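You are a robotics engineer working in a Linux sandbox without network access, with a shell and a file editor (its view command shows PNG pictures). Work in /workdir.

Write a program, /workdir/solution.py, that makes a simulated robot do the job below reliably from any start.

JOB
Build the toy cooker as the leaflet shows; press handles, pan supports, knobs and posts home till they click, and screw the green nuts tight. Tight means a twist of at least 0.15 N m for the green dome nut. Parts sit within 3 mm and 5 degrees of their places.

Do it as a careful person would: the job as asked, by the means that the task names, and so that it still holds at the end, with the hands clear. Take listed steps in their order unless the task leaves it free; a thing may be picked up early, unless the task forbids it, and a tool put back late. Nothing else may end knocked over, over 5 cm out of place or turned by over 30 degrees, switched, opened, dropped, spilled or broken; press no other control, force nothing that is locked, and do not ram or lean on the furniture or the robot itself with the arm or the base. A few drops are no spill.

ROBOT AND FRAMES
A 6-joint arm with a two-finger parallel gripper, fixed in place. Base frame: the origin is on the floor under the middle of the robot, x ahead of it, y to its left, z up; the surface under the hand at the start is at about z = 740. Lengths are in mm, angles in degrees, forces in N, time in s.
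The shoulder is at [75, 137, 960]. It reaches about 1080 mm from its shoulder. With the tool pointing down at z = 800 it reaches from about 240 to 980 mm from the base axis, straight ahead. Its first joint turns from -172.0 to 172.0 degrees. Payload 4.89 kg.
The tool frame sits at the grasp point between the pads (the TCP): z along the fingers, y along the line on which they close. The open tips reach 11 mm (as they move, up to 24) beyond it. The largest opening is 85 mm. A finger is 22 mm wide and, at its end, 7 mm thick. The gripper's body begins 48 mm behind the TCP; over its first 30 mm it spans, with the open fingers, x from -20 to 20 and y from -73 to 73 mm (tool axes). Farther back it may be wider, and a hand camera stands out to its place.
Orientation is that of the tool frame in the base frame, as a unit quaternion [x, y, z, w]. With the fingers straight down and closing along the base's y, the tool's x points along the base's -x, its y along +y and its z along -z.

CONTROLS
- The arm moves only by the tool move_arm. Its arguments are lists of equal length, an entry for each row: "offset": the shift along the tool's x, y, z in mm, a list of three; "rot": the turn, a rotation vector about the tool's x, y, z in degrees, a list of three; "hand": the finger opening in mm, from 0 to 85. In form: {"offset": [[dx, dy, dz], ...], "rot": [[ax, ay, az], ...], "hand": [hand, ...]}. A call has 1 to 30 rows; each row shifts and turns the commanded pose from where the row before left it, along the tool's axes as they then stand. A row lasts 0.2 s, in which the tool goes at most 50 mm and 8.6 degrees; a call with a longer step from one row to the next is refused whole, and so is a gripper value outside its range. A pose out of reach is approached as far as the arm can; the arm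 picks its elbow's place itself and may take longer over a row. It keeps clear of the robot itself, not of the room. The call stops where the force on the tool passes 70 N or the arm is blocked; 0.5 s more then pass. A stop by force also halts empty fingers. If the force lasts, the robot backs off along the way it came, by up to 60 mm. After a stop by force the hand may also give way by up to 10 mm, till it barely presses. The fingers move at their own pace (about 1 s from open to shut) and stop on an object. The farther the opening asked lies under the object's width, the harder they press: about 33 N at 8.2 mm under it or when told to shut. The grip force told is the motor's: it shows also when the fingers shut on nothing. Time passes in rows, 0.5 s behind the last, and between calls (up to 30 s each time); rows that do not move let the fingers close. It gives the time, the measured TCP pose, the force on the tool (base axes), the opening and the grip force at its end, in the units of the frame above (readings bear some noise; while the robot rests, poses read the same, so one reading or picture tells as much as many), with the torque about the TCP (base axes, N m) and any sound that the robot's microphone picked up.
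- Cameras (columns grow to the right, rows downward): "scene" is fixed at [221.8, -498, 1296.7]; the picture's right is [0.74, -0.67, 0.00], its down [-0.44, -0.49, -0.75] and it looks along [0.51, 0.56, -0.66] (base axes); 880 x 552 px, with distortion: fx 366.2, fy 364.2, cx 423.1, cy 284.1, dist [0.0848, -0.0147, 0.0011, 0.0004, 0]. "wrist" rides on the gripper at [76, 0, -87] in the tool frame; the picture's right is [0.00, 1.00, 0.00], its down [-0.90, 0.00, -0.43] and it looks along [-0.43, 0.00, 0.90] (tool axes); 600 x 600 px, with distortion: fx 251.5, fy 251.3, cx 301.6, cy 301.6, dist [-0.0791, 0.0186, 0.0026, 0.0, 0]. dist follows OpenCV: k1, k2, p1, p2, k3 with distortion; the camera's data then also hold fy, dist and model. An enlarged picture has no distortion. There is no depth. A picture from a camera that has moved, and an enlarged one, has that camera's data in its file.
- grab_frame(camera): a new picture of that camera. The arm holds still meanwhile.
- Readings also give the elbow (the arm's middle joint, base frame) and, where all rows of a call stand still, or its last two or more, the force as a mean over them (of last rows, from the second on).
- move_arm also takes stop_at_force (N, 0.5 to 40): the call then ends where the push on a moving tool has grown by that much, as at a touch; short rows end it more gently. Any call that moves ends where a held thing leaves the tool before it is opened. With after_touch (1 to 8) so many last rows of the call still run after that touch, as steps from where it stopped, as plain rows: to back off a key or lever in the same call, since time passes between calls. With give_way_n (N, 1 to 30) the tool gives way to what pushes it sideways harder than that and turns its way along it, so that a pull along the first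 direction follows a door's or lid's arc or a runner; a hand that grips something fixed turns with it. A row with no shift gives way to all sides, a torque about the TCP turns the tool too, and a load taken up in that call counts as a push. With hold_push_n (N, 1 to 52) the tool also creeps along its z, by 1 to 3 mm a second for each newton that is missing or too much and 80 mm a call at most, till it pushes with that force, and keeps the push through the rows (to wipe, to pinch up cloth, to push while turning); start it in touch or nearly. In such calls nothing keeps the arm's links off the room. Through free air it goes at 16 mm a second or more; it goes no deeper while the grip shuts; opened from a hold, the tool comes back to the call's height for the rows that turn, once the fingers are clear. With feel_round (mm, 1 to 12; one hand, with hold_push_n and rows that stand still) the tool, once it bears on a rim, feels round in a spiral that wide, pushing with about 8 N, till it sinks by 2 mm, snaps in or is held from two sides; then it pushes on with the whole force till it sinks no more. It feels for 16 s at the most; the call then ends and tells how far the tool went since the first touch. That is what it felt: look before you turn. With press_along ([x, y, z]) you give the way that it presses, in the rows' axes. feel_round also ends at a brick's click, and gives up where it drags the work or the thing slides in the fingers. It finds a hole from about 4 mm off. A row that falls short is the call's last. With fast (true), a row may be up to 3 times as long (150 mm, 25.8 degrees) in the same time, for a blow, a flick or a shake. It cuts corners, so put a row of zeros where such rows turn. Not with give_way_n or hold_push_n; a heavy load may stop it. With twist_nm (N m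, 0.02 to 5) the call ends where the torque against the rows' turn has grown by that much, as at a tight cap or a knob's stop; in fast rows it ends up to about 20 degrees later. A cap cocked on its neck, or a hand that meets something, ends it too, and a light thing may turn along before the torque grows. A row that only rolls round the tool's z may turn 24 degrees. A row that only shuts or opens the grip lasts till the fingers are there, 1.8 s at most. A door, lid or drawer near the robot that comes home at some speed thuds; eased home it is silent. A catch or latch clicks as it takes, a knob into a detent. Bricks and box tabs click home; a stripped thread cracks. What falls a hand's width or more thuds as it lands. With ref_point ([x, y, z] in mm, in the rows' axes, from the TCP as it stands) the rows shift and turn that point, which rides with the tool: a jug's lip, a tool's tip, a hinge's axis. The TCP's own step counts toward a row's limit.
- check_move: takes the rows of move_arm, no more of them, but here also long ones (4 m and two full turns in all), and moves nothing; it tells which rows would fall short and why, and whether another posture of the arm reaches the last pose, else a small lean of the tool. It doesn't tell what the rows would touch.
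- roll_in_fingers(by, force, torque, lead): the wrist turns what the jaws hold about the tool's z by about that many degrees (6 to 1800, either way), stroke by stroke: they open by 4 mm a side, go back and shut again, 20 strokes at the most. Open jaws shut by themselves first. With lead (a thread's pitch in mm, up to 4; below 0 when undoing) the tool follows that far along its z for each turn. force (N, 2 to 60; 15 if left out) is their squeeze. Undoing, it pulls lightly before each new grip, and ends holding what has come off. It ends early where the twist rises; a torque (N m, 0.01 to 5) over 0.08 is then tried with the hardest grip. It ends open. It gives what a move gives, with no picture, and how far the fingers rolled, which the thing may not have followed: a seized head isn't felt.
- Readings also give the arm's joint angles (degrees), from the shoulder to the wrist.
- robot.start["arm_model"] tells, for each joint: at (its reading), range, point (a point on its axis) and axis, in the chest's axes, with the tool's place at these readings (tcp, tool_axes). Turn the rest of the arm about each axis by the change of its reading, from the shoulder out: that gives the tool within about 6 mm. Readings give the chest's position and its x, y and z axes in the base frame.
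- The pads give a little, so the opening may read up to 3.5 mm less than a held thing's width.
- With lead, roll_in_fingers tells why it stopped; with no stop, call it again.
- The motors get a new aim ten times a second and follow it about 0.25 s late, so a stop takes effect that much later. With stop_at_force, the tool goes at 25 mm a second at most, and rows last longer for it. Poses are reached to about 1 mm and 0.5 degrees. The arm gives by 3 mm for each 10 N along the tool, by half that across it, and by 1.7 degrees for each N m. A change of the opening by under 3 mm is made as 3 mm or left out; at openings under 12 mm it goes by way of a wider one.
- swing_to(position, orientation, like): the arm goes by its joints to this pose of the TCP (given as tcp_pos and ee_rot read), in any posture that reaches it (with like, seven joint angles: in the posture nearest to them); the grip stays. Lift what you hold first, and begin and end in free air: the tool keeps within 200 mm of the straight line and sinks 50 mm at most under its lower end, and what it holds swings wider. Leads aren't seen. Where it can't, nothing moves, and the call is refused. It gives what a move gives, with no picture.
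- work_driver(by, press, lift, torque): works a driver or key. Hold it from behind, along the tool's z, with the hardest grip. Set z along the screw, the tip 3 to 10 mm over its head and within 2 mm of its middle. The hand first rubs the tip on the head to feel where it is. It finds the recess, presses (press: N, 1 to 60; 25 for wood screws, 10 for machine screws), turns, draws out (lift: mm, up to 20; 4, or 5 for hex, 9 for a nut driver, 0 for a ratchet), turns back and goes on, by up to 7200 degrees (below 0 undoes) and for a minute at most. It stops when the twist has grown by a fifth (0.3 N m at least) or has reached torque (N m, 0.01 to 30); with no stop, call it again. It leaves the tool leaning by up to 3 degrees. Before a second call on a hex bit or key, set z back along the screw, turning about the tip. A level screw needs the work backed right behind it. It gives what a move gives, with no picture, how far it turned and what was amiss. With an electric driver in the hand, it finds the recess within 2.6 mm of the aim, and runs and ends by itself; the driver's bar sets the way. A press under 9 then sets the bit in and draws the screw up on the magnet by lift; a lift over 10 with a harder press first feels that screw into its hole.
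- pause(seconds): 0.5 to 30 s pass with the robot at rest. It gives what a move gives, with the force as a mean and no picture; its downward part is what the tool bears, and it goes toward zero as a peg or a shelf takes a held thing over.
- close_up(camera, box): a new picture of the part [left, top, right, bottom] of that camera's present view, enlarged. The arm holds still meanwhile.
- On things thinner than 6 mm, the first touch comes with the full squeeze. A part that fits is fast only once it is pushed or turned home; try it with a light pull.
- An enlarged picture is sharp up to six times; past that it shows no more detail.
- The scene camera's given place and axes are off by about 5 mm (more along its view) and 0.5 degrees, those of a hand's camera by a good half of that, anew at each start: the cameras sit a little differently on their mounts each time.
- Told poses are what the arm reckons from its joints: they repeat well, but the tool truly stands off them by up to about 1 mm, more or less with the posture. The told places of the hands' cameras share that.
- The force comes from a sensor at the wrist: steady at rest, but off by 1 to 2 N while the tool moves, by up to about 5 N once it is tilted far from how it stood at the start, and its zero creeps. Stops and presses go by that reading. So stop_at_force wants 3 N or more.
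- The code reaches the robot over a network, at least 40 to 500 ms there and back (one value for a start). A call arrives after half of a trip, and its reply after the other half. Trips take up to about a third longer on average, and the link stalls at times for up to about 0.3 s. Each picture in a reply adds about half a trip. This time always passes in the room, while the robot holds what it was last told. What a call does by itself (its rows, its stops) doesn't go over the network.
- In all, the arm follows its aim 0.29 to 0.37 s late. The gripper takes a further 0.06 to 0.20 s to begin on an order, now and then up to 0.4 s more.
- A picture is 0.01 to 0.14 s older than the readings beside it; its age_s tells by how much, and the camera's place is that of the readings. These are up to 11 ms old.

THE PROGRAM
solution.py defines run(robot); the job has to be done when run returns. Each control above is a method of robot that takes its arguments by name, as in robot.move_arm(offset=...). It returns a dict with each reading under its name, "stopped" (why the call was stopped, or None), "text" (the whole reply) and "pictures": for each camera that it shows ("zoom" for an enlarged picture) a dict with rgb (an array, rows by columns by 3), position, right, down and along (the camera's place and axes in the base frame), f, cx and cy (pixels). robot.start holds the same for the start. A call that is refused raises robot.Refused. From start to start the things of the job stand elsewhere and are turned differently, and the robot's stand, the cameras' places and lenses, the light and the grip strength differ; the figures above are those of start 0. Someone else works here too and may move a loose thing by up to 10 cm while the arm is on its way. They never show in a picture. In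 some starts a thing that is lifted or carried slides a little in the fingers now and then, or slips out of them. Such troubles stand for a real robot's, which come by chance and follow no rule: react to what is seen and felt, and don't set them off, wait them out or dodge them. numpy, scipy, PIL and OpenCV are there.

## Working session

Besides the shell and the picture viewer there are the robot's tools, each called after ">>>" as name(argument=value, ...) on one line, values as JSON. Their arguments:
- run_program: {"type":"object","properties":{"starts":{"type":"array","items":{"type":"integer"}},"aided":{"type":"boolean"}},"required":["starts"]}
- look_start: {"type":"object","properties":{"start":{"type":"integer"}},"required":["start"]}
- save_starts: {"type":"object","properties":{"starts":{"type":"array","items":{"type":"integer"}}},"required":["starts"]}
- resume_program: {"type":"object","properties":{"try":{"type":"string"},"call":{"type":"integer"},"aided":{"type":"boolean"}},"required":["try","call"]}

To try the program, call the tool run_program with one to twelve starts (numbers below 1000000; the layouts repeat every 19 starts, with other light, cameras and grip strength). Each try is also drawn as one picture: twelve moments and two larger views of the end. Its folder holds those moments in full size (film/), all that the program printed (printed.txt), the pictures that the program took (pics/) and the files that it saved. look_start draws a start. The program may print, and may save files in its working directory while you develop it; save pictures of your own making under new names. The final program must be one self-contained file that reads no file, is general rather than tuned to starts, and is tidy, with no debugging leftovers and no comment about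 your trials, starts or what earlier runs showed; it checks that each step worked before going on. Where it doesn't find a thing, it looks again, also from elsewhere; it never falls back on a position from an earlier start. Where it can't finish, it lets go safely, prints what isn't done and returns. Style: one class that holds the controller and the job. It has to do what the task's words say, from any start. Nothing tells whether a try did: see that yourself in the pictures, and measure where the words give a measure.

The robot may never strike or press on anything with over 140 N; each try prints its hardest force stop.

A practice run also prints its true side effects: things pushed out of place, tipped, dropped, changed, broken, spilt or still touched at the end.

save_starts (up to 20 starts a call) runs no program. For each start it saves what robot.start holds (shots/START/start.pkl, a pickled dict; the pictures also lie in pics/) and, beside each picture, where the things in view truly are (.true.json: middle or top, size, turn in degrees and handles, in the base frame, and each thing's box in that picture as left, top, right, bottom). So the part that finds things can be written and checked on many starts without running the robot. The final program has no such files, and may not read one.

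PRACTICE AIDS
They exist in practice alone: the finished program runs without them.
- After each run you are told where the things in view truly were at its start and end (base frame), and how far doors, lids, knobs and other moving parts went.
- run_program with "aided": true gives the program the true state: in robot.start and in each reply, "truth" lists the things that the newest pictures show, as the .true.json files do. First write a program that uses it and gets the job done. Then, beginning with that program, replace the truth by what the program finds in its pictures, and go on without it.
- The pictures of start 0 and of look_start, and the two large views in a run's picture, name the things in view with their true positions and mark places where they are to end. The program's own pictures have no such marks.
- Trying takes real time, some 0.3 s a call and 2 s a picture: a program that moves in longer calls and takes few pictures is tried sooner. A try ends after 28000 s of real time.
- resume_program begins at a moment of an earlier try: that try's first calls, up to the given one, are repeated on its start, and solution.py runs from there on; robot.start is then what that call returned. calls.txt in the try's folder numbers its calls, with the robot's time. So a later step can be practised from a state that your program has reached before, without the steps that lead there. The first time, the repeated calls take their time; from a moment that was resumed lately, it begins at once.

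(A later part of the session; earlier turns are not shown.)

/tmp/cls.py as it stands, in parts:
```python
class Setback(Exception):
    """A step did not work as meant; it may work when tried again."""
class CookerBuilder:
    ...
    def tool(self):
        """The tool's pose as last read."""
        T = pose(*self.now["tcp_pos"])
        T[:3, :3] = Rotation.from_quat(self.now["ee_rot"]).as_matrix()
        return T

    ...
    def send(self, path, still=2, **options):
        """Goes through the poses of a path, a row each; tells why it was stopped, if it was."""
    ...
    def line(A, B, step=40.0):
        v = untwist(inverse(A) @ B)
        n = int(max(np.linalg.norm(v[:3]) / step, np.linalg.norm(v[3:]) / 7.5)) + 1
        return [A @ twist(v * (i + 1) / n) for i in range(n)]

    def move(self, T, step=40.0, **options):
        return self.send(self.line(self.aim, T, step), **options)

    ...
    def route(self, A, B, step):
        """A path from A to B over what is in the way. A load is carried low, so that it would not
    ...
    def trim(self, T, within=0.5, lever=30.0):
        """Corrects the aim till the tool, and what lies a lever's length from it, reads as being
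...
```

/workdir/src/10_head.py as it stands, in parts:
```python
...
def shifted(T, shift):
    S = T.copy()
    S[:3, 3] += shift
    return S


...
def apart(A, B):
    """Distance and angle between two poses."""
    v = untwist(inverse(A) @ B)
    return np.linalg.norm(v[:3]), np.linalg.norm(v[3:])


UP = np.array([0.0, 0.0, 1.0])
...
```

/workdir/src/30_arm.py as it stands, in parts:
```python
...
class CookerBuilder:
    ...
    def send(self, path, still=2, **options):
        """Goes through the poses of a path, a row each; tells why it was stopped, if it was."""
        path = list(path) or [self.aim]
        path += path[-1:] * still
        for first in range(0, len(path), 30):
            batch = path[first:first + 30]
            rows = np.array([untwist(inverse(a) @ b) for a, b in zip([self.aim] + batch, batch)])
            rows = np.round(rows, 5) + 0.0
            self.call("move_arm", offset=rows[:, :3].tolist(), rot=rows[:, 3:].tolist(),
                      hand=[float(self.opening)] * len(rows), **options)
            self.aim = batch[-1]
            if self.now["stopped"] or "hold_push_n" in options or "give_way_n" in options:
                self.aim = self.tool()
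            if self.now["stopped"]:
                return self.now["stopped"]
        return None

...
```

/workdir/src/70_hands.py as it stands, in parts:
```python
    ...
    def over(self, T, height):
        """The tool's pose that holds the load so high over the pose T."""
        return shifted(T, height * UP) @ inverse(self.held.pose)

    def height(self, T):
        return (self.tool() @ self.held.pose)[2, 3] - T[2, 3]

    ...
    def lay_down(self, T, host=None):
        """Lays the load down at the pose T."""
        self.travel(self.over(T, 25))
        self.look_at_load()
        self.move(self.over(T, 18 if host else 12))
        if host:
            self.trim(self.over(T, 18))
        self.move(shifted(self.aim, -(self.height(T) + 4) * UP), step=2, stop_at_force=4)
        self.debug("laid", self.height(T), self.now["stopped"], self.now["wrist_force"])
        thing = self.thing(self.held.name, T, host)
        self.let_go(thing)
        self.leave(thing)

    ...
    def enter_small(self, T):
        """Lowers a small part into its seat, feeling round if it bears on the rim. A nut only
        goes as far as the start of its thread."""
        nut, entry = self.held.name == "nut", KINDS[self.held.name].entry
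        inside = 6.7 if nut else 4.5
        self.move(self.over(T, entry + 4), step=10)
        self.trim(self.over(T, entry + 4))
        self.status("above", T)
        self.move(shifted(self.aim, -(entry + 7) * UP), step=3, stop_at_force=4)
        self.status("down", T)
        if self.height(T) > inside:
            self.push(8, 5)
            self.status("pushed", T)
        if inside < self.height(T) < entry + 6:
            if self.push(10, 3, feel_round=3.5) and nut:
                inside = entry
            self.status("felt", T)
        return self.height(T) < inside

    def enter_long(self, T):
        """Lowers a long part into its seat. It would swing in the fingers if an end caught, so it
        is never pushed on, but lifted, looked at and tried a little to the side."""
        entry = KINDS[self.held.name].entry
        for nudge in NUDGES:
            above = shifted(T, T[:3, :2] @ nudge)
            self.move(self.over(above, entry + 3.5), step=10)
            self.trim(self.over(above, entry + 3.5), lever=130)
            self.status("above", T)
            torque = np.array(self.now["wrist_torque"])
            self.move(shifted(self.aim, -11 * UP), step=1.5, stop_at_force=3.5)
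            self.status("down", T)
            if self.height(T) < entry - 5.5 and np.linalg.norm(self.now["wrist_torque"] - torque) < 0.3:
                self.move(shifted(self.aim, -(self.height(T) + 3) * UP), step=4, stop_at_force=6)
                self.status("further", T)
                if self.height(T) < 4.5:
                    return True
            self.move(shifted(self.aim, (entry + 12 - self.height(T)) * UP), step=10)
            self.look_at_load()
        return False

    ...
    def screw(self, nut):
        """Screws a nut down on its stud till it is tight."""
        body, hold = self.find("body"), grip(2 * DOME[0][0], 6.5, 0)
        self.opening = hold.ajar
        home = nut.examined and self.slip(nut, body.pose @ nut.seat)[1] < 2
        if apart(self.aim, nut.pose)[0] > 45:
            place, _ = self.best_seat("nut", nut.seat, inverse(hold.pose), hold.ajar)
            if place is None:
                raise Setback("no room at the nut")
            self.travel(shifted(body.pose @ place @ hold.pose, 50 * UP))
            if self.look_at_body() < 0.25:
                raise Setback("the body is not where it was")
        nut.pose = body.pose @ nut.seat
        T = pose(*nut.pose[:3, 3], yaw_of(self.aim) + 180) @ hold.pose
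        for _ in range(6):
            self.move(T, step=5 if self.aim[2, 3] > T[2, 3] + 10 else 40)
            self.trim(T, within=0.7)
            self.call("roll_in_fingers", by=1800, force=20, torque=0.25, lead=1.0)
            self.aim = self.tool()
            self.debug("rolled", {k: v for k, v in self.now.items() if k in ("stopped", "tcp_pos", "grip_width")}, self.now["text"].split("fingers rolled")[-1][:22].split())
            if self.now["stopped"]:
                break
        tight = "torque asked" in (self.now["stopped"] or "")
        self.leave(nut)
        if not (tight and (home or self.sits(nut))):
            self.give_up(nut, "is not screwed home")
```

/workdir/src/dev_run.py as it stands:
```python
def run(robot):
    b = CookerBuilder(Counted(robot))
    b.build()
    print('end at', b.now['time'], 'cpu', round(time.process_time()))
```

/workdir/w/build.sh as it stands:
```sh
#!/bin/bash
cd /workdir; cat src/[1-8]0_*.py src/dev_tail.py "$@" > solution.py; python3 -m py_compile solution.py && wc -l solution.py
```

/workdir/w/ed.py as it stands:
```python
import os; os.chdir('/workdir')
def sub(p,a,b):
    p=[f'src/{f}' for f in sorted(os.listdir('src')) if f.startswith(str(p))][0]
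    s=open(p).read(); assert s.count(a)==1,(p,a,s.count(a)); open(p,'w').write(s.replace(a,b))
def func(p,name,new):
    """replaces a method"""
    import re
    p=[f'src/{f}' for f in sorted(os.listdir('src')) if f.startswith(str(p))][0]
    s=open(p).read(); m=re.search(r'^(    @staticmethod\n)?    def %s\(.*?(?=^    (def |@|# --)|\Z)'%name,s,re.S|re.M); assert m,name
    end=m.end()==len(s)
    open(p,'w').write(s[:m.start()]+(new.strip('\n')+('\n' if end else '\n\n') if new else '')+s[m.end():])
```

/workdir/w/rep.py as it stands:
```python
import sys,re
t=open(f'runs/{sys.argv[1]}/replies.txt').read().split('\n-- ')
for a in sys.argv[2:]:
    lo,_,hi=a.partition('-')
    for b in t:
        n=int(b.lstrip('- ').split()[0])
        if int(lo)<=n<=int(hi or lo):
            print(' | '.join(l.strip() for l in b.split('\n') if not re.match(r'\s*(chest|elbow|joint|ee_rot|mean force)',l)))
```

View /workdir/w/a.png

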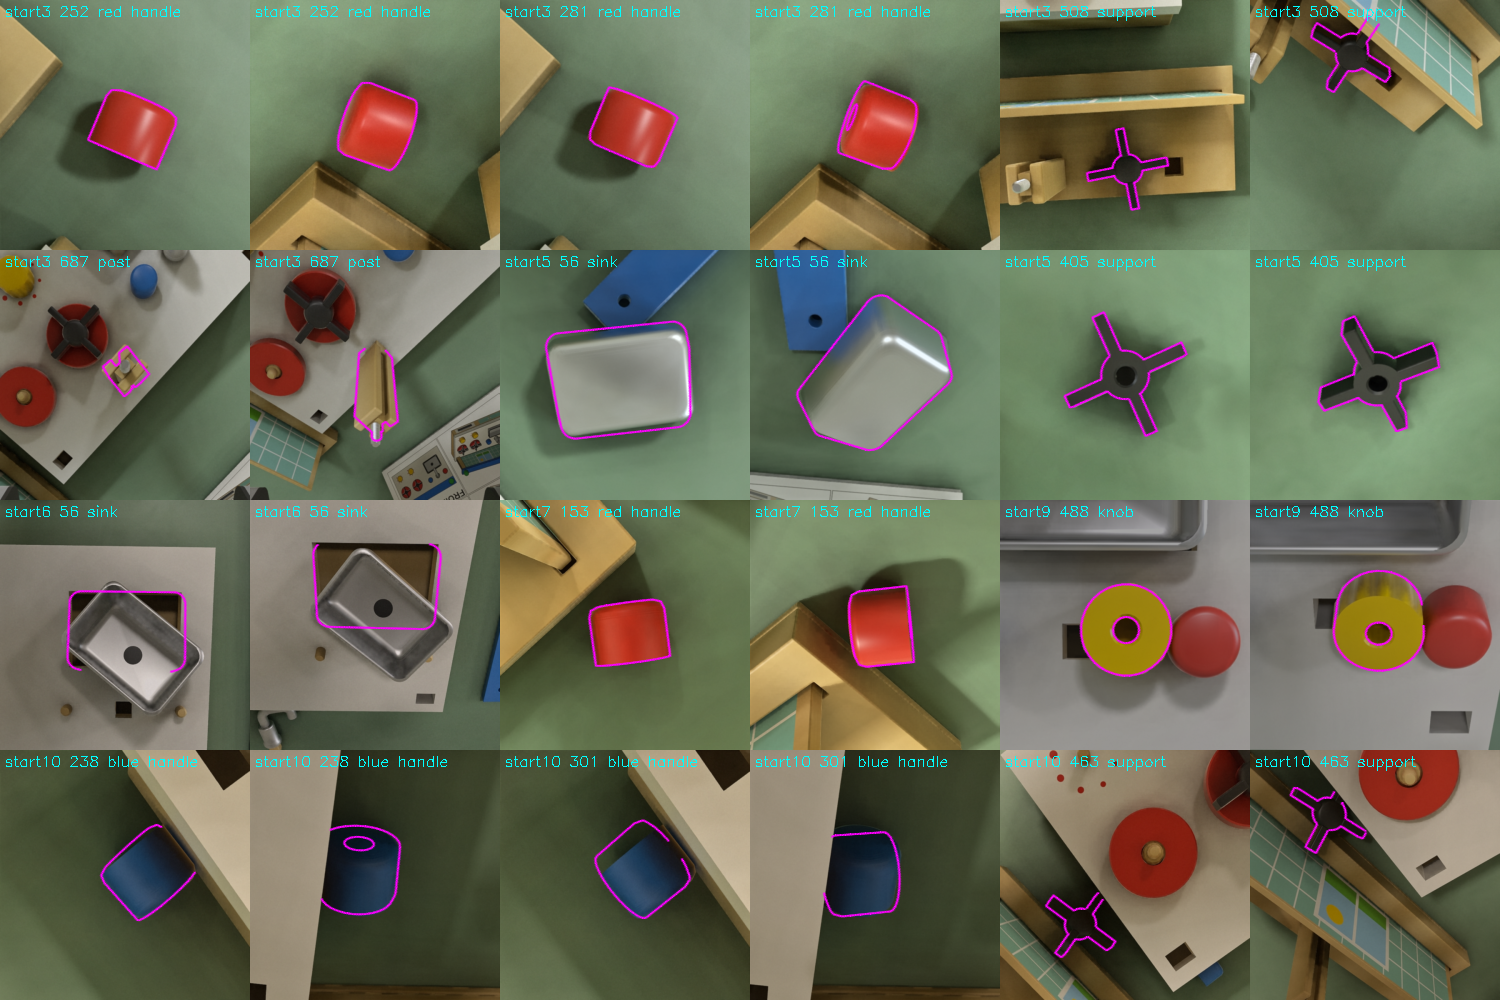

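```bash
cd /workdir; python3 - <<'E'
exec(open('/workdir/w/ed.py').read())
sub(30,'''        """Goes through the poses of a path, a row each; tells why it was stopped, if it was."""''','''        """Goes through the poses of a path, a row each. With options that feel for something, it
        tells whether that stopped it."""''')
sub(30,'''            if self.now["stopped"]:
                return self.now["stopped"]
        return None
''','''            if self.now["stopped"] and not options:
                raise Setback("the arm was stopped")
            if self.now["stopped"]:
                return True
        return False
''')
func(30,'travel','''
    def descend(self, path):
        """Goes down a path slowly, so as to stop at a touch."""
        if self.send(path, still=3, stop_at_force=10):
            self.move(shifted(self.aim, 15 * UP))
            raise Setback("something is in the way")

    def lower(self, T):
        self.descend(self.line(self.aim, T))

    def travel(self, T):
        """Goes to a pose in free air."""
        if apart(self.aim, self.tool())[0] > 2:
            self.aim = self.tool()
        path = self.route(self.aim, T, 30.0 if self.held else 40.0)
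        steps = np.diff([S[:3, 3] for S in [self.aim] + path], axis=0)
        steep = -steps[:, 2] > np.linalg.norm(steps[:, :2], axis=1) + 2
        level = len(path) - np.argmin(np.r_[steep[::-1], False])
        if level:
            self.send(path[:level], still=3 * (level == len(path)))
        if level < len(path):
            self.descend(path[level:])
''')
sub(70,'''        self.move(self.over(T, 18 if host else 12))
        if host:
            self.trim(self.over(T, 18))
''','''        if host:
            self.lower(self.over(T, 18))
            self.trim(self.over(T, 18))
        else:
            self.move(self.over(T, self.height(T)))
''')
sub(70,'''        self.move(self.over(T, entry + 4), step=10)
''','''        self.lower(self.over(T, entry + 4))
''')
sub(70,'''            self.move(self.over(above, entry + 3.5), step=10)
''','''            self.lower(self.over(above, entry + 3.5))
''')
sub(70,'''            self.move(T, step=5 if self.aim[2, 3] > T[2, 3] + 10 else 40)
''','''            self.lower(T)
''')
sub(70,'''self.move(shifted(self.aim, -(self.height(T) + 4) * UP), step=2, stop_at_force=4)''','''self.move(shifted(self.aim, -(self.height(T) + 4) * UP), step=3, stop_at_force=4)''')
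E
sed -n '/def screw/,$p' src/70_hands.py; w/build.sh src/dev_run.py; python3 w/rep.py 017_start3 255-256 | cut -c1-420; sed -n '/^\[252 /,/^\[257 /p' runs/017_start3/log.txt | cut -c1-200
```

```text
    def screw(self, nut):
        """Screws a nut down on its stud till it is tight."""
        body, hold = self.find("body"), grip(2 * DOME[0][0], 6.5, 0)
        self.opening = hold.ajar
        home = nut.examined and self.slip(nut, body.pose @ nut.seat)[1] < 2
        if apart(self.aim, nut.pose)[0] > 45:
            place, _ = self.best_seat("nut", nut.seat, inverse(hold.pose), hold.ajar)
            if place is None:
                raise Setback("no room at the nut")
            self.travel(shifted(body.pose @ place @ hold.pose, 50 * UP))
            if self.look_at_body() < 0.25:
                raise Setback("the body is not where it was")
        nut.pose = body.pose @ nut.seat
        T = pose(*nut.pose[:3, 3], yaw_of(self.aim) + 180) @ hold.pose
        for _ in range(6):
            self.lower(T)
            self.trim(T, within=0.7)
            self.call("roll_in_fingers", by=1800, force=20, torque=0.25, lead=1.0)
            self.aim = self.tool()
            self.debug("rolled", {k: v for k, v in self.now.items() if k in ("stopped", "tcp_pos", "grip_width")}, self.now["text"].split("fingers rolled")[-1][:22].split())
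            if self.now["stopped"]:
                break
        tight = "torque asked" in (self.now["stopped"] or "")
        self.leave(nut)
        if not (tight and (home or self.sits(nut))):
            self.give_up(nut, "is not screwed home")
1750 solution.py
255 move_arm {'offset': [-0.6, 0.9, -0.6], 'rot': 2, 'hand': 38.0} | time: 616.1 | tcp_pos: [540.4, -228.3, 805.0] | wrist_force: [-1.5, 0.5, -1.9] | wrist_torque: [-0.1, -0.47, -0.08] | grip_width: 38.4 | gripper_force: 0.1
256 move_arm {'offset': [0.0, 0.0, 55.0], 'rot': 4, 'hand': 38.0, 'stop_at_force': 8} | time: 619.1 | tcp_pos: [572.3, -214.5, 771.6] | wrist_force: [-2.9, 0.9, -1.2] | wrist_torque: [-0.08, -0.57, -0.1] | grip_width: 38.1 | gripper_force: 0.0 | stopped in row 3: the force on the tool changed by as much as was asked; the commanded pose now lies on the row's line, as far along as the tool got
[252 607] examine red handle [(0.81, 503, 0.04), (0.54, 123, 0.97), (0.51, 98, 0.93), (0.48, 103, 0.97), (0.52, 106, 0.95), (0.54, 126, 0.95), (0.86, 531, -0.02), (0.79, 491, 0.03), (0.42, -14, -1.0),
[252 607] found red handle [ 602.03 -202.13  752.06] rest 1 tilt 1.2 z 1.8 share 0.76 None False
[254 614] look red handle [-0.88 -0.66  0.    0.    0.    0.22] share 1.00
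[256 619] stopped short [-0.16  0.61  6.74  0.39 -0.07 -0.32]
[257 621] SETBACK the red handle is in the fingers' way
```

>>> run_program(starts=[22,24,25,26,28,29,30,31,32,33,34,35])

```text
start 22: the program ran to its end; ended at 1272 s after 470 calls; force stops 0; side effects: none; picture: runs/018_start22/film.png
truly, at the start (base frame, mm): toy cooker body middle [722.0, -45.0, 779.0], turned -87.0 degrees; toy sink middle [882.0, 4.0, 756.0], turned -112.0 degrees; toy spout middle [551.0, -92.0, 748.0], turned 62.0 degrees; toy hob ring middle [767.0, 359.0, 745.0], turned -82.0 degrees; toy hob ring middle [923.0, 283.0, 745.0], turned -160.0 degrees; tiled back panel middle [731.0, -248.0, 788.0], turned 4.0 degrees; blue top rail middle [687.0, 160.0, 745.0], turned 7.0 degrees; red tap handle middle [531.0, -318.0, 749.0], turned 127.0 degrees; blue tap handle middle [675.0, 383.0, 749.0], turned 147.0 degrees; toy pan support middle [765.0, -497.0, 746.0], turned 162.0 degrees; toy cooker knob middle [657.0, 267.0, 749.0], turned 101.0 degrees; grooved post middle [734.0, -298.0, 807.0], turned -86.0 degrees; green dome nut middle [748.0, -389.0, 752.0], turned -58.0 degrees; toy pan support middle [564.0, -437.0, 746.0], turned 32.0 degrees; toy cooker knob middle [876.0, 178.0, 749.0], turned 151.0 degrees; grooved post middle [645.0, -304.0, 807.0], turned -86.0 degrees
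truly, at the end (base frame, mm): toy cooker body middle [722.0, -46.0, 779.0], turned -87.0 degrees; toy sink middle [683.0, 38.0, 798.0], turned -87.0 degrees; toy spout middle [728.0, 39.0, 822.0], turned -86.0 degrees; toy hob ring middle [736.0, -79.0, 805.0], turned -110.0 degrees; toy hob ring middle [739.0, -154.0, 805.0], turned 142.0 degrees; tiled back panel middle [799.0, -42.0, 844.0], turned -87.0 degrees; blue top rail middle [800.0, -41.0, 895.0], turned -87.0 degrees; red tap handle middle [741.0, 83.0, 809.0], turned -116.0 degrees; blue tap handle middle [745.0, -3.0, 809.0], turned 93.0 degrees; toy pan support middle [735.0, -78.0, 817.0], turned -178.0 degrees; toy cooker knob middle [662.0, -81.0, 809.0], turned 50.0 degrees; grooved post middle [794.0, 90.0, 846.0], turned -87.0 degrees; green dome nut middle [806.0, -174.0, 913.0], turned -42.0 degrees; toy pan support middle [739.0, -153.0, 817.0], turned 3.0 degrees; toy cooker knob middle [665.0, -156.0, 809.0], turned 124.0 degrees; grooved post middle [806.0, -174.0, 846.0], turned -87.0 degrees
Setback at the red handle: the red handle did not come between the fingers as meant
end at 1272.2 cpu 54

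start 24: the program ran to its end; ended at 1372 s after 470 calls; force stops 0; side effects: none; picture: runs/018_start24/film.png
truly, at the start (base frame, mm): toy cooker body middle [666.0, -25.0, 779.0], turned 18.0 degrees; toy sink middle [775.0, 316.0, 756.0], turned -39.0 degrees; toy spout middle [604.0, -466.0, 748.0], turned -61.0 degrees; toy hob ring middle [663.0, 331.0, 745.0], turned 121.0 degrees; toy hob ring middle [671.0, 458.0, 745.0], turned -169.0 degrees; tiled back panel middle [652.0, -231.0, 788.0], turned 4.0 degrees; blue top rail middle [634.0, 205.0, 745.0], turned -1.0 degrees; red tap handle middle [715.0, -377.0, 749.0], turned 18.0 degrees; blue tap handle middle [568.0, 331.0, 749.0], turned -158.0 degrees; toy pan support middle [755.0, -519.0, 746.0], turned 142.0 degrees; toy cooker knob middle [865.0, 452.0, 749.0], turned 22.0 degrees; grooved post middle [656.0, -281.0, 807.0], turned -86.0 degrees; green dome nut middle [694.0, -442.0, 752.0], turned 22.0 degrees; toy pan support middle [579.0, -362.0, 746.0], turned -2.0 degrees; toy cooker knob middle [530.0, 143.0, 749.0], turned 91.0 degrees; grooved post middle [566.0, -288.0, 807.0], turned -86.0 degrees
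truly, at the end (base frame, mm): toy cooker body middle [666.0, -25.0, 779.0], turned 18.0 degrees; toy sink middle [596.0, -84.0, 798.0], turned 18.0 degrees; toy spout middle [582.0, -42.0, 822.0], turned 18.0 degrees; toy hob ring middle [765.0, 20.0, 805.0], turned 92.0 degrees; toy hob ring middle [694.0, -3.0, 805.0], turned 148.0 degrees; tiled back panel middle [642.0, 49.0, 844.0], turned 18.0 degrees; blue top rail middle [643.0, 49.0, 895.0], turned 18.0 degrees; red tap handle middle [537.0, -41.0, 809.0], turned 80.0 degrees; blue tap handle middle [619.0, -14.0, 809.0], turned -104.0 degrees; toy pan support middle [765.0, 20.0, 817.0], turned -162.0 degrees; toy cooker knob middle [788.0, -50.0, 809.0], turned -19.0 degrees; grooved post middle [517.0, 9.0, 846.0], turned 18.0 degrees; green dome nut middle [517.0, 9.0, 913.0], turned 49.0 degrees; toy pan support middle [694.0, -3.0, 817.0], turned 18.0 degrees; toy cooker knob middle [717.0, -73.0, 809.0], turned -12.0 degrees; grooved post middle [768.0, 90.0, 846.0], turned 18.0 degrees
Setback at the rail: the rail slipped out of the fingers
end at 1371.7 cpu 50

start 25: the program ran to its end; ended at 1284 s after 456 calls; force stops 0; side effects: none; picture: runs/018_start25/film.png
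truly, at the start (base frame, mm): toy cooker body middle [598.0, 53.0, 779.0], turned -91.0 degrees; toy sink middle [698.0, 341.0, 756.0], turned 176.0 degrees; toy spout middle [775.0, 26.0, 748.0], turned -51.0 degrees; toy hob ring middle [596.0, 361.0, 745.0], turned 110.0 degrees; toy hob ring middle [647.0, 481.0, 745.0], turned -64.0 degrees; tiled back panel middle [635.0, -159.0, 788.0], turned 0.0 degrees; blue top rail middle [581.0, 271.0, 745.0], turned 1.0 degrees; red tap handle middle [488.0, -306.0, 749.0], turned 94.0 degrees; blue tap handle middle [584.0, 561.0, 749.0], turned -148.0 degrees; toy pan support middle [754.0, -412.0, 746.0], turned 94.0 degrees; toy cooker knob middle [441.0, 351.0, 749.0], turned -95.0 degrees; grooved post middle [635.0, -209.0, 807.0], turned -90.0 degrees; green dome nut middle [531.0, -413.0, 752.0], turned -123.0 degrees; toy pan support middle [584.0, -318.0, 746.0], turned -154.0 degrees; toy cooker knob middle [494.0, 498.0, 749.0], turned 70.0 degrees; grooved post middle [545.0, -209.0, 807.0], turned -90.0 degrees
truly, at the end (base frame, mm): toy cooker body middle [598.0, 53.0, 779.0], turned -91.0 degrees; toy sink middle [565.0, 139.0, 798.0], turned -91.0 degrees; toy spout middle [609.0, 138.0, 822.0], turned -90.0 degrees; toy hob ring middle [610.0, 20.0, 805.0], turned 80.0 degrees; toy hob ring middle [609.0, -55.0, 805.0], turned -151.0 degrees; tiled back panel middle [676.0, 52.0, 844.0], turned -91.0 degrees; blue top rail middle [676.0, 53.0, 895.0], turned -91.0 degrees; red tap handle middle [625.0, 181.0, 809.0], turned -179.0 degrees; blue tap handle middle [624.0, 95.0, 809.0], turned 136.0 degrees; toy pan support middle [610.0, 20.0, 817.0], turned 89.0 degrees; toy cooker knob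 middle [534.0, -54.0, 809.0], turned -141.0 degrees; grooved post middle [678.0, 184.0, 846.0], turned 89.0 degrees; green dome nut middle [674.0, -80.0, 913.0], turned -92.0 degrees; toy pan support middle [608.0, -55.0, 817.0], turned 179.0 degrees; toy cooker knob middle [536.0, 21.0, 809.0], turned 29.0 degrees; grooved post middle [674.0, -80.0, 846.0], turned -91.0 degrees
Setback at the ring: the ring slipped out of the fingers
end at 1284.5 cpu 53

start 26: the program ran to its end; ended at 1722 s after 727 calls; force stops 0; side effects: tc nut1 on the floor; picture: runs/018_start26/film.png
truly, at the start (base frame, mm): toy cooker body middle [607.0, -154.0, 779.0], turned 106.0 degrees; toy sink middle [642.0, 300.0, 756.0], turned 14.0 degrees; toy spout middle [856.0, -390.0, 748.0], turned -65.0 degrees; toy hob ring middle [442.0, 134.0, 745.0], turned 26.0 degrees; toy hob ring middle [523.0, 242.0, 745.0], turned -105.0 degrees; tiled back panel middle [515.0, -369.0, 788.0], turned -3.0 degrees; blue top rail middle [550.0, 60.0, 745.0], turned 1.0 degrees; red tap handle middle [409.0, -622.0, 749.0], turned 24.0 degrees; blue tap handle middle [691.0, 148.0, 749.0], turned -77.0 degrees; toy pan support middle [713.0, -477.0, 746.0], turned -61.0 degrees; toy cooker knob middle [415.0, -32.0, 749.0], turned 88.0 degrees; grooved post middle [513.0, -418.0, 807.0], turned -93.0 degrees; green dome nut middle [523.0, -498.0, 752.0], turned -45.0 degrees; toy pan support middle [706.0, -586.0, 746.0], turned 53.0 degrees; toy cooker knob middle [601.0, 169.0, 749.0], turned 102.0 degrees; grooved post middle [423.0, -414.0, 807.0], turned -93.0 degrees
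truly, at the end (base frame, mm): toy cooker body middle [607.0, -154.0, 779.0], turned 106.0 degrees; toy sink middle [664.0, -226.0, 798.0], turned -74.0 degrees; toy spout middle [621.0, -238.0, 822.0], turned 106.0 degrees; toy hob ring middle [586.0, -126.0, 805.0], turned -16.0 degrees; toy hob ring middle [566.0, -53.0, 805.0], turned -149.0 degrees; tiled back panel middle [533.0, -176.0, 844.0], turned -74.0 degrees; blue top rail middle [533.0, -176.0, 895.0], turned -74.0 degrees; red tap handle middle [618.0, -284.0, 809.0], turned 166.0 degrees; blue tap handle middle [594.0, -201.0, 809.0], turned -106.0 degrees; toy pan support middle [586.0, -125.0, 817.0], turned -70.0 degrees; toy cooker knob middle [657.0, -105.0, 809.0], turned 88.0 degrees; grooved post middle [568.0, -302.0, 846.0], turned -74.0 degrees; green dome nut middle [568.0, -302.0, 913.0], turned -36.0 degrees; toy pan support middle [566.0, -53.0, 817.0], turned 106.0 degrees; toy cooker knob middle [637.0, -33.0, 809.0], turned 89.0 degrees; grooved post middle [496.0, -48.0, 846.0], turned -75.0 degrees
Setback at the ring: the ring slipped out of the fingers
Setback at the support: the support slipped out of the fingers
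Setback at the panel: the panel is not where it was
Setback at the panel: the panel did not go into its seat
Setback at the nut: the nut is not screwed home
Setback at the nut: the nut is not in sight
Setback at the nut: the nut is not in sight
Setback at the nut: the nut is not in sight
Setback at the nut: the nut is not in sight
Setback at the nut: the nut is not in sight
Setback at the nut: the nut is not in sight
Setback at the nut: the nut is not in sight
Setback at the nut: the nut is not in sight
Not done: nut
end at 1721.5 cpu 100

start 28: the program ran to its end; ended at 1258 s after 431 calls; force stops 0; side effects: none; picture: runs/018_start28/film.png
truly, at the start (base frame, mm): toy cooker body middle [765.0, 50.0, 779.0], turned -90.0 degrees; toy sink middle [803.0, 316.0, 756.0], turned 39.0 degrees; toy spout middle [590.0, -206.0, 748.0], turned -114.0 degrees; toy hob ring middle [636.0, 454.0, 745.0], turned 179.0 degrees; toy hob ring middle [929.0, 169.0, 745.0], turned 72.0 degrees; tiled back panel middle [774.0, -151.0, 788.0], turned 6.0 degrees; blue top rail middle [596.0, 154.0, 745.0], turned 101.0 degrees; red tap handle middle [710.0, -305.0, 749.0], turned 178.0 degrees; blue tap handle middle [719.0, 254.0, 749.0], turned -9.0 degrees; toy pan support middle [788.0, -378.0, 746.0], turned 176.0 degrees; toy cooker knob middle [887.0, 443.0, 749.0], turned 169.0 degrees; grooved post middle [779.0, -201.0, 807.0], turned -84.0 degrees; green dome nut middle [662.0, -282.0, 752.0], turned -47.0 degrees; toy pan support middle [950.0, -333.0, 746.0], turned -155.0 degrees; toy cooker knob middle [710.0, 405.0, 749.0], turned -80.0 degrees; grooved post middle [690.0, -210.0, 807.0], turned -84.0 degrees
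truly, at the end (base frame, mm): toy cooker body middle [765.0, 50.0, 779.0], turned -90.0 degrees; toy sink middle [730.0, 136.0, 798.0], turned 90.0 degrees; toy spout middle [774.0, 135.0, 822.0], turned -89.0 degrees; toy hob ring middle [776.0, -58.0, 805.0], turned 88.0 degrees; toy hob ring middle [776.0, 17.0, 805.0], turned 57.0 degrees; tiled back panel middle [842.0, 50.0, 844.0], turned -90.0 degrees; blue top rail middle [842.0, 50.0, 895.0], turned 90.0 degrees; red tap handle middle [790.0, 178.0, 809.0], turned -119.0 degrees; blue tap handle middle [790.0, 92.0, 809.0], turned 31.0 degrees; toy pan support middle [777.0, -58.0, 817.0], turned -180.0 degrees; toy cooker knob middle [703.0, -58.0, 809.0], turned 140.0 degrees; grooved post middle [843.0, 182.0, 846.0], turned 90.0 degrees; green dome nut middle [843.0, 182.0, 913.0], turned -1.0 degrees; toy pan support middle [777.0, 17.0, 817.0], turned 180.0 degrees; toy cooker knob middle [703.0, 17.0, 809.0], turned -112.0 degrees; grooved post middle [843.0, -82.0, 846.0], turned -91.0 degrees
end at 1257.5 cpu 46

start 29: the program ran to its end; ended at 1842 s after 577 calls; force stops 0; side effects: none; picture: runs/018_start29/film.png
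truly, at the start (base frame, mm): toy cooker body middle [720.0, -106.0, 779.0], turned -98.0 degrees; toy sink middle [652.0, 211.0, 756.0], turned 156.0 degrees; toy spout middle [911.0, -63.0, 748.0], turned -85.0 degrees; toy hob ring middle [937.0, 196.0, 745.0], turned -32.0 degrees; toy hob ring middle [790.0, 228.0, 745.0], turned -82.0 degrees; tiled back panel middle [776.0, -318.0, 788.0], turned -2.0 degrees; blue top rail middle [724.0, 113.0, 745.0], turned 7.0 degrees; red tap handle middle [576.0, -419.0, 749.0], turned 155.0 degrees; blue tap handle middle [801.0, 306.0, 749.0], turned -11.0 degrees; toy pan support middle [749.0, -576.0, 746.0], turned 158.0 degrees; toy cooker knob middle [883.0, 302.0, 749.0], turned -37.0 degrees; grooved post middle [774.0, -368.0, 807.0], turned -92.0 degrees; green dome nut middle [580.0, -486.0, 752.0], turned -102.0 degrees; toy pan support middle [651.0, -532.0, 746.0], turned -83.0 degrees; toy cooker knob middle [1030.0, 298.0, 749.0], turned -136.0 degrees; grooved post middle [684.0, -365.0, 807.0], turned -92.0 degrees
truly, at the end (base frame, mm): toy cooker body middle [720.0, -106.0, 779.0], turned -98.0 degrees; toy sink middle [697.0, -17.0, 798.0], turned 81.0 degrees; toy spout middle [741.0, -23.0, 822.0], turned -98.0 degrees; toy hob ring middle [727.0, -140.0, 805.0], turned 30.0 degrees; toy hob ring middle [716.0, -214.0, 805.0], turned -150.0 degrees; tiled back panel middle [796.0, -116.0, 844.0], turned -98.0 degrees; blue top rail middle [796.0, -116.0, 895.0], turned -98.0 degrees; red tap handle middle [762.0, 18.0, 809.0], turned -128.0 degrees; blue tap handle middle [750.0, -68.0, 809.0], turned -97.0 degrees; toy pan support middle [717.0, -214.0, 817.0], turned 172.0 degrees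; toy cooker knob middle [643.0, -204.0, 809.0], turned -85.0 degrees; grooved post middle [815.0, 14.0, 846.0], turned -98.0 degrees; green dome nut middle [815.0, 14.0, 913.0], turned -67.0 degrees; toy pan support middle [727.0, -140.0, 817.0], turned -98.0 degrees; toy cooker knob middle [654.0, -130.0, 809.0], turned -158.0 degrees; grooved post middle [779.0, -247.0, 846.0], turned -98.0 degrees
Setback at the ring: the ring slipped out of the fingers
Setback at the nut: the nut is not screwed home
end at 1841.6 cpu 66

start 30: the program ran to its end; ended at 1549 s after 501 calls; force stops 0; side effects: none; picture: runs/018_start30/film.png
truly, at the start (base frame, mm): toy cooker body middle [715.0, -18.0, 779.0], turned -89.0 degrees; toy sink middle [709.0, 511.0, 756.0], turned -48.0 degrees; toy spout middle [685.0, -517.0, 748.0], turned 51.0 degrees; toy hob ring middle [556.0, 12.0, 745.0], turned -62.0 degrees; toy hob ring middle [682.0, 367.0, 745.0], turned -10.0 degrees; tiled back panel middle [664.0, -221.0, 788.0], turned -7.0 degrees; blue top rail middle [779.0, 216.0, 745.0], turned 10.0 degrees; red tap handle middle [767.0, -349.0, 749.0], turned -151.0 degrees; blue tap handle middle [553.0, 382.0, 749.0], turned -154.0 degrees; toy pan support middle [884.0, -137.0, 746.0], turned -1.0 degrees; toy cooker knob middle [791.0, 301.0, 749.0], turned 176.0 degrees; grooved post middle [657.0, -271.0, 807.0], turned -97.0 degrees; green dome nut middle [968.0, -323.0, 752.0], turned -84.0 degrees; toy pan support middle [884.0, -243.0, 746.0], turned -96.0 degrees; toy cooker knob middle [799.0, 406.0, 749.0], turned -40.0 degrees; grooved post middle [568.0, -259.0, 807.0], turned -97.0 degrees
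truly, at the end (base frame, mm): toy cooker body middle [715.0, -18.0, 779.0], turned -89.0 degrees; toy sink middle [679.0, 67.0, 798.0], turned -89.0 degrees; toy spout middle [723.0, 68.0, 822.0], turned -89.0 degrees; toy hob ring middle [727.0, -50.0, 805.0], turned -61.0 degrees; toy hob ring middle [728.0, -126.0, 805.0], turned -70.0 degrees; tiled back panel middle [793.0, -17.0, 844.0], turned -89.0 degrees; blue top rail middle [792.0, -16.0, 895.0], turned -89.0 degrees; red tap handle middle [738.0, 111.0, 809.0], turned 164.0 degrees; blue tap handle middle [739.0, 25.0, 809.0], turned 131.0 degrees; toy pan support middle [728.0, -126.0, 817.0], turned -89.0 degrees; toy cooker knob middle [654.0, -126.0, 809.0], turned 135.0 degrees; grooved post middle [791.0, 115.0, 846.0], turned -89.0 degrees; green dome nut middle [791.0, 115.0, 913.0], turned -70.0 degrees; toy pan support middle [727.0, -51.0, 817.0], turned -89.0 degrees; toy cooker knob middle [653.0, -51.0, 809.0], turned -69.0 degrees; grooved post middle [794.0, -149.0, 846.0], turned -89.0 degrees
Setback at the spout: the spout is not where it was
Setback at the nut: the nut did not come between the fingers as meant
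end at 1549.1 cpu 66

start 31: the program ran to its end; ended at 1202 s after 446 calls; force stops 0; side effects: none; picture: runs/018_start31/film.png
truly, at the start (base frame, mm): toy cooker body middle [686.0, -45.0, 779.0], turned -85.0 degrees; toy sink middle [730.0, 252.0, 756.0], turned -96.0 degrees; toy spout middle [840.0, -302.0, 748.0], turned -70.0 degrees; toy hob ring middle [492.0, 304.0, 745.0], turned 154.0 degrees; toy hob ring middle [466.0, 65.0, 745.0], turned -23.0 degrees; tiled back panel middle [615.0, -260.0, 788.0], turned 0.0 degrees; blue top rail middle [600.0, 160.0, 745.0], turned 1.0 degrees; red tap handle middle [434.0, -333.0, 749.0], turned 60.0 degrees; blue tap handle middle [650.0, 454.0, 749.0], turned -152.0 degrees; toy pan support middle [657.0, -428.0, 746.0], turned -150.0 degrees; toy cooker knob middle [502.0, 221.0, 749.0], turned 178.0 degrees; grooved post middle [615.0, -310.0, 807.0], turned -90.0 degrees; green dome nut middle [469.0, -115.0, 752.0], turned -98.0 degrees; toy pan support middle [872.0, -459.0, 746.0], turned -27.0 degrees; toy cooker knob middle [542.0, -123.0, 749.0], turned 95.0 degrees; grooved post middle [525.0, -310.0, 807.0], turned -90.0 degrees
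truly, at the end (base frame, mm): toy cooker body middle [686.0, -45.0, 779.0], turned -85.0 degrees; toy sink middle [642.0, 37.0, 798.0], turned 95.0 degrees; toy spout middle [687.0, 41.0, 822.0], turned -83.0 degrees; toy hob ring middle [708.0, -151.0, 805.0], turned 69.0 degrees; toy hob ring middle [701.0, -76.0, 805.0], turned -35.0 degrees; tiled back panel middle [763.0, -36.0, 844.0], turned -85.0 degrees; blue top rail middle [763.0, -37.0, 895.0], turned -85.0 degrees; red tap handle middle [699.0, 85.0, 809.0], turned -40.0 degrees; blue tap handle middle [707.0, 0.0, 809.0], turned 136.0 degrees; toy pan support middle [701.0, -76.0, 817.0], turned -175.0 degrees; toy cooker knob middle [634.0, -158.0, 809.0], turned 78.0 degrees; grooved post middle [751.0, 94.0, 846.0], turned -85.0 degrees; green dome nut middle [751.0, 94.0, 913.0], turned -89.0 degrees; toy pan support middle [708.0, -151.0, 817.0], turned 5.0 degrees; toy cooker knob middle [627.0, -83.0, 809.0], turned 77.0 degrees; grooved post middle [776.0, -169.0, 846.0], turned -85.0 degrees
end at 1202.0 cpu 45

start 32: the program ran to its end; ended at 1227 s after 449 calls; force stops 0; side effects: none; picture: runs/018_start32/film.png
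truly, at the start (base frame, mm): toy cooker body middle [559.0, -157.0, 779.0], turned 152.0 degrees; toy sink middle [670.0, 308.0, 756.0], turned -81.0 degrees; toy spout middle [740.0, -582.0, 748.0], turned 76.0 degrees; toy hob ring middle [707.0, 163.0, 745.0], turned 77.0 degrees; toy hob ring middle [886.0, 243.0, 745.0], turned 60.0 degrees; tiled back panel middle [604.0, -365.0, 788.0], turned 0.0 degrees; blue top rail middle [607.0, 71.0, 745.0], turned 1.0 degrees; red tap handle middle [568.0, -663.0, 749.0], turned 51.0 degrees; blue tap handle middle [588.0, 241.0, 749.0], turned 107.0 degrees; toy pan support middle [563.0, -545.0, 746.0], turned 47.0 degrees; toy cooker knob middle [638.0, 214.0, 749.0], turned 73.0 degrees; grooved post middle [604.0, -415.0, 807.0], turned -90.0 degrees; green dome nut middle [663.0, -489.0, 752.0], turned 47.0 degrees; toy pan support middle [852.0, -472.0, 746.0], turned -4.0 degrees; toy cooker knob middle [434.0, 223.0, 749.0], turned -63.0 degrees; grooved post middle [514.0, -415.0, 807.0], turned -90.0 degrees
truly, at the end (base frame, mm): toy cooker body middle [559.0, -157.0, 779.0], turned 152.0 degrees; toy sink middle [651.0, -167.0, 798.0], turned 152.0 degrees; toy spout middle [629.0, -205.0, 822.0], turned 154.0 degrees; toy hob ring middle [525.0, -153.0, 805.0], turned 50.0 degrees; toy hob ring middle [457.0, -118.0, 805.0], turned 32.0 degrees; tiled back panel middle [522.0, -227.0, 844.0], turned -28.0 degrees; blue top rail middle [523.0, -226.0, 895.0], turned -28.0 degrees; red tap handle middle [661.0, -239.0, 809.0], turned 33.0 degrees; blue tap handle middle [585.0, -199.0, 809.0], turned 140.0 degrees; toy pan support middle [458.0, -118.0, 817.0], turned 62.0 degrees; toy cooker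 knob middle [559.0, -87.0, 809.0], turned 73.0 degrees; grooved post middle [640.0, -288.0, 846.0], turned -28.0 degrees; green dome nut middle [640.0, -288.0, 913.0], turned 49.0 degrees; toy pan support middle [524.0, -153.0, 817.0], turned -27.0 degrees; toy cooker knob middle [492.0, -52.0, 809.0], turned -59.0 degrees; grooved post middle [406.0, -165.0, 846.0], turned -28.0 degrees
end at 1227.2 cpu 44

start 33: the program ran to its end; ended at 1301 s after 487 calls; force stops 0; side effects: none; picture: runs/018_start33/film.png
truly, at the start (base frame, mm): toy cooker body middle [730.0, 60.0, 779.0], turned -87.0 degrees; toy sink middle [753.0, 354.0, 756.0], turned -4.0 degrees; toy spout middle [946.0, -306.0, 748.0], turned 78.0 degrees; toy hob ring middle [576.0, 541.0, 745.0], turned 173.0 degrees; toy hob ring middle [595.0, 345.0, 745.0], turned 35.0 degrees; tiled back panel middle [687.0, -147.0, 788.0], turned -5.0 degrees; blue top rail middle [688.0, 270.0, 745.0], turned 1.0 degrees; red tap handle middle [627.0, -267.0, 749.0], turned 44.0 degrees; blue tap handle middle [850.0, 378.0, 749.0], turned -169.0 degrees; toy pan support middle [699.0, -393.0, 746.0], turned -100.0 degrees; toy cooker knob middle [496.0, 249.0, 749.0], turned -109.0 degrees; grooved post middle [682.0, -197.0, 807.0], turned -95.0 degrees; green dome nut middle [708.0, -294.0, 752.0], turned -19.0 degrees; toy pan support middle [479.0, -175.0, 746.0], turned -156.0 degrees; toy cooker knob middle [496.0, 347.0, 749.0], turned -91.0 degrees; grooved post middle [593.0, -189.0, 807.0], turned -95.0 degrees
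truly, at the end (base frame, mm): toy cooker body middle [730.0, 60.0, 779.0], turned -87.0 degrees; toy sink middle [690.0, 143.0, 798.0], turned -87.0 degrees; toy spout middle [735.0, 145.0, 822.0], turned -86.0 degrees; toy hob ring middle [748.0, -47.0, 805.0], turned 87.0 degrees; toy hob ring middle [744.0, 28.0, 805.0], turned -37.0 degrees; tiled back panel middle [807.0, 64.0, 844.0], turned -87.0 degrees; blue top rail middle [808.0, 64.0, 895.0], turned -87.0 degrees; red tap handle middle [748.0, 189.0, 809.0], turned 123.0 degrees; blue tap handle middle [753.0, 103.0, 809.0], turned 126.0 degrees; toy pan support middle [744.0, 28.0, 817.0], turned -87.0 degrees; toy cooker knob middle [674.0, -51.0, 809.0], turned -138.0 degrees; grooved post middle [801.0, 196.0, 846.0], turned 93.0 degrees; green dome nut middle [801.0, 196.0, 913.0], turned -8.0 degrees; toy pan support middle [748.0, -47.0, 817.0], turned -177.0 degrees; toy cooker knob middle [670.0, 24.0, 809.0], turned -133.0 degrees; grooved post middle [815.0, -68.0, 846.0], turned -87.0 degrees
Setback at the panel: the panel does not sit as it should
end at 1301.1 cpu 53

start 34: the program ran to its end; ended at 2016 s after 789 calls; force stops 0; side effects: none; picture: runs/018_start34/film.png
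truly, at the start (base frame, mm): toy cooker body middle [609.0, -150.0, 779.0], turned -107.0 degrees; toy sink middle [729.0, 180.0, 756.0], turned -52.0 degrees; toy spout middle [540.0, -578.0, 748.0], turned -154.0 degrees; toy hob ring middle [601.0, 249.0, 745.0], turned 8.0 degrees; toy hob ring middle [798.0, -36.0, 745.0], turned 170.0 degrees; tiled back panel middle [670.0, -401.0, 788.0], turned -1.0 degrees; blue top rail middle [619.0, 85.0, 745.0], turned 2.0 degrees; red tap handle middle [494.0, -385.0, 749.0], turned 113.0 degrees; blue tap handle middle [821.0, 235.0, 749.0], turned 102.0 degrees; toy pan support middle [848.0, -672.0, 746.0], turned 9.0 degrees; toy cooker knob middle [936.0, 156.0, 749.0], turned 5.0 degrees; grooved post middle [669.0, -451.0, 807.0], turned -91.0 degrees; green dome nut middle [713.0, -645.0, 752.0], turned -104.0 degrees; toy pan support middle [885.0, -529.0, 746.0], turned 1.0 degrees; toy cooker knob middle [815.0, 166.0, 749.0], turned 110.0 degrees; grooved post middle [579.0, -449.0, 807.0], turned -91.0 degrees
truly, at the end (base frame, mm): toy cooker body middle [610.0, -149.0, 779.0], turned -106.0 degrees; toy sink middle [600.0, -58.0, 798.0], turned -106.0 degrees; toy spout middle [643.0, -70.0, 822.0], turned -106.0 degrees; toy hob ring middle [590.0, -256.0, 805.0], turned -67.0 degrees; toy hob ring middle [612.0, -184.0, 805.0], turned 154.0 degrees; tiled back panel middle [684.0, -172.0, 844.0], turned -106.0 degrees; blue top rail middle [685.0, -171.0, 895.0], turned -107.0 degrees; red tap handle middle [670.0, -33.0, 809.0], turned 164.0 degrees; blue tap handle middle [646.0, -116.0, 809.0], turned 43.0 degrees; toy pan support middle [591.0, -256.0, 817.0], turned -16.0 degrees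; toy cooker knob middle [520.0, -235.0, 809.0], turned -38.0 degrees; grooved post middle [722.0, -44.0, 846.0], turned 74.0 degrees; green dome nut middle [648.0, -298.0, 913.0], turned -89.0 degrees; toy pan support middle [612.0, -184.0, 817.0], turned -16.0 degrees; toy cooker knob middle [541.0, -163.0, 809.0], turned 74.0 degrees; grooved post middle [648.0, -298.0, 846.0], turned -107.0 degrees
Setback at the panel: the panel does not sit as it should
Setback at the panel: the panel does not sit as it should
Setback at the panel: the panel does not sit as it should
Setback at the panel: something is in the way
end at 2015.8 cpu 79

start 35: the program ran to its end; ended at 560 s after 226 calls; force stops 0; side effects: none; picture: runs/018_start35/film.png
truly, at the start (base frame, mm): toy cooker body middle [753.0, 16.0, 779.0], turned 12.0 degrees; toy sink middle [887.0, 336.0, 756.0], turned -113.0 degrees; toy spout middle [1058.0, -238.0, 748.0], turned -117.0 degrees; toy hob ring middle [621.0, 446.0, 745.0], turned -161.0 degrees; toy hob ring middle [716.0, 294.0, 745.0], turned 6.0 degrees; tiled back panel middle [813.0, -184.0, 788.0], turned -5.0 degrees; blue top rail middle [712.0, 209.0, 745.0], turned -173.0 degrees; red tap handle middle [887.0, -335.0, 749.0], turned 37.0 degrees; blue tap handle middle [940.0, 427.0, 749.0], turned 37.0 degrees; toy pan support middle [815.0, -352.0, 746.0], turned 92.0 degrees; toy cooker knob middle [571.0, 348.0, 749.0], turned -80.0 degrees; grooved post middle [809.0, -234.0, 807.0], turned -95.0 degrees; green dome nut middle [847.0, -541.0, 752.0], turned -119.0 degrees; toy pan support middle [689.0, -362.0, 746.0], turned 176.0 degrees; toy cooker knob middle [625.0, 324.0, 749.0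], turned 129.0 degrees; grooved post middle [719.0, -227.0, 807.0], turned -95.0 degrees
truly, at the end (base frame, mm): toy cooker body middle [753.0, 16.0, 779.0], turned 12.0 degrees; toy sink middle [677.0, -36.0, 798.0], turned -168.0 degrees; toy spout middle [1058.0, -238.0, 748.0], turned -117.0 degrees; toy hob ring middle [621.0, 446.0, 745.0], turned -161.0 degrees; toy hob ring middle [716.0, 294.0, 745.0], turned 6.0 degrees; tiled back panel middle [814.0, -185.0, 788.0], turned -5.0 degrees; blue top rail middle [712.0, 209.0, 745.0], turned -173.0 degrees; red tap handle middle [887.0, -335.0, 749.0], turned 37.0 degrees; blue tap handle middle [940.0, 427.0, 749.0], turned 37.0 degrees; toy pan support middle [815.0, -352.0, 746.0], turned 92.0 degrees; toy cooker knob middle [571.0, 348.0, 749.0], turned -80.0 degrees; grooved post middle [810.0, -235.0, 807.0], turned -97.0 degrees; green dome nut middle [847.0, -541.0, 752.0], turned -119.0 degrees; toy pan support middle [689.0, -362.0, 746.0], turned 176.0 degrees; toy cooker knob middle [625.0, 324.0, 749.0], turned 129.0 degrees; grooved post middle [720.0, -228.0, 807.0], turned -95.0 degrees
Setback at the spout: the arm was stopped
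Setback at the spout: the arm was stopped
Setback at the spout: the arm was stopped
Setback at the spout: the arm was stopped
Setback at the spout: the arm was stopped
Setback at the spout: the arm was stopped
Setback at the spout: the arm was stopped
Setback at the spout: the arm was stopped
Not done: spout, red handle, blue handle, ring, ring, support, support, knob, knob, post, post, panel, rail, nut, nut
end at 559.5 cpu 51
```

```bash
cd /workdir; sed -n '/===== 1 spout/,$p' runs/018_start35/log.txt | grep -v shows | head -8 | cut -c1-200; grep -n -m3 -B14 "stopped in row.*\(blocked\|limit\)" runs/018_start35/replies.txt | grep -v -E "chest|torque|grip" | cut -c1-260 | head -36
```

```text
[46 105] ===== 1 spout
[49 119] look spout [-0.45  1.54 -0.    0.    0.   -7.04] share 0.61
[51 122] look spout [-0.26  0.08 -0.    0.   -0.   -0.66] share 0.79
[54 129] SETBACK the arm was stopped
[68 157] locate body [0.71, 0.28] [([752.3, 15.4], 11.6, 0.76, 638), ([752.3, 15.3], 11.6, 0.76, 646), ([752.3, 15.4], -168.4, 0.38, -275)]
[68 157] locate leaflet [0.89, 0.36] [([1015.1, 37.0], 0.4, 0.74, 185), ([1015.3, 35.1], 0.4, 0.61, 162)]
[68 157] locate block [0.65, 0.24] [([810.8, -210.0], -4.8, 0.91, 489), ([810.8, -210.0], 175.1, 0.74, -62), ([810.9, -210.0], -4.8, 0.91, 486)]
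[71 170] look spout [ 3.63  0.95 -0.    0.   -0.   -0.72] share 0.71
525-ee_rot: [0.881, -0.364, 0.282, 0.11]
526-wrist_force: [-1.7, 0.6, 0.2]
527-mean force: [-1.67, 0.77, 0.3]
531-joint angles: [-18.1, 83.4, 0.0, 18.7, 134.5, 104.4, -157.5]
532-elbow: [463.0, -125.0, 1009.1]
533-joints allow a turn about the tool's z of: [330.0, -10.0]
534-the forearm leant on something, up to 73 N
537-hardest press of base, trunk or arm so far: 73 N
538-stops so far: 1
539:stopped in row 3: the arm was blocked (forearm on something outside); the commanded pose is now the measured one
--
767-ee_rot: [0.37, 0.879, -0.114, 0.278]
768-wrist_force: [-1.7, 0.6, 0.1]
769-mean force: [-2.06, 0.39, -0.12]
773-joint angles: [-18.2, 86.0, 0.0, 11.7, 129.6, 105.0, 23.1]
774-elbow: [464.9, -126.0, 989.1]
775-joints allow a turn about the tool's z of: [150.0, -190.0]
776-the forearm leant on something, up to 79 N
779-hardest press of base, trunk or arm so far: 78 N
780-stops so far: 2
781:stopped in row 3: the arm was blocked (forearm on something outside); the commanded pose is now the measured one
--
1123-tcp_pos: [1051.6, -250.4, 788.3]
1124-ee_rot: [0.367, 0.882, -0.11, 0.274]
1125-wrist_force: [-2.1, 0.6, 0.0]
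1129-joint angles: [-18.3, 85.8, 0.0, 12.4, 129.8, 104.5, 22.8]
1130-elbow: [465.0, -126.0, 990.9]
1131-joints allow a turn about the tool's z of: [150.0, -190.0]
1132-the forearm leant on something, up to 81 N
1135-hardest press of base, trunk or arm so far: 79 N
1136-stops so far: 3
1137:stopped in row 2: the arm was blocked (forearm on something outside); the commanded pose is now the measured one
```

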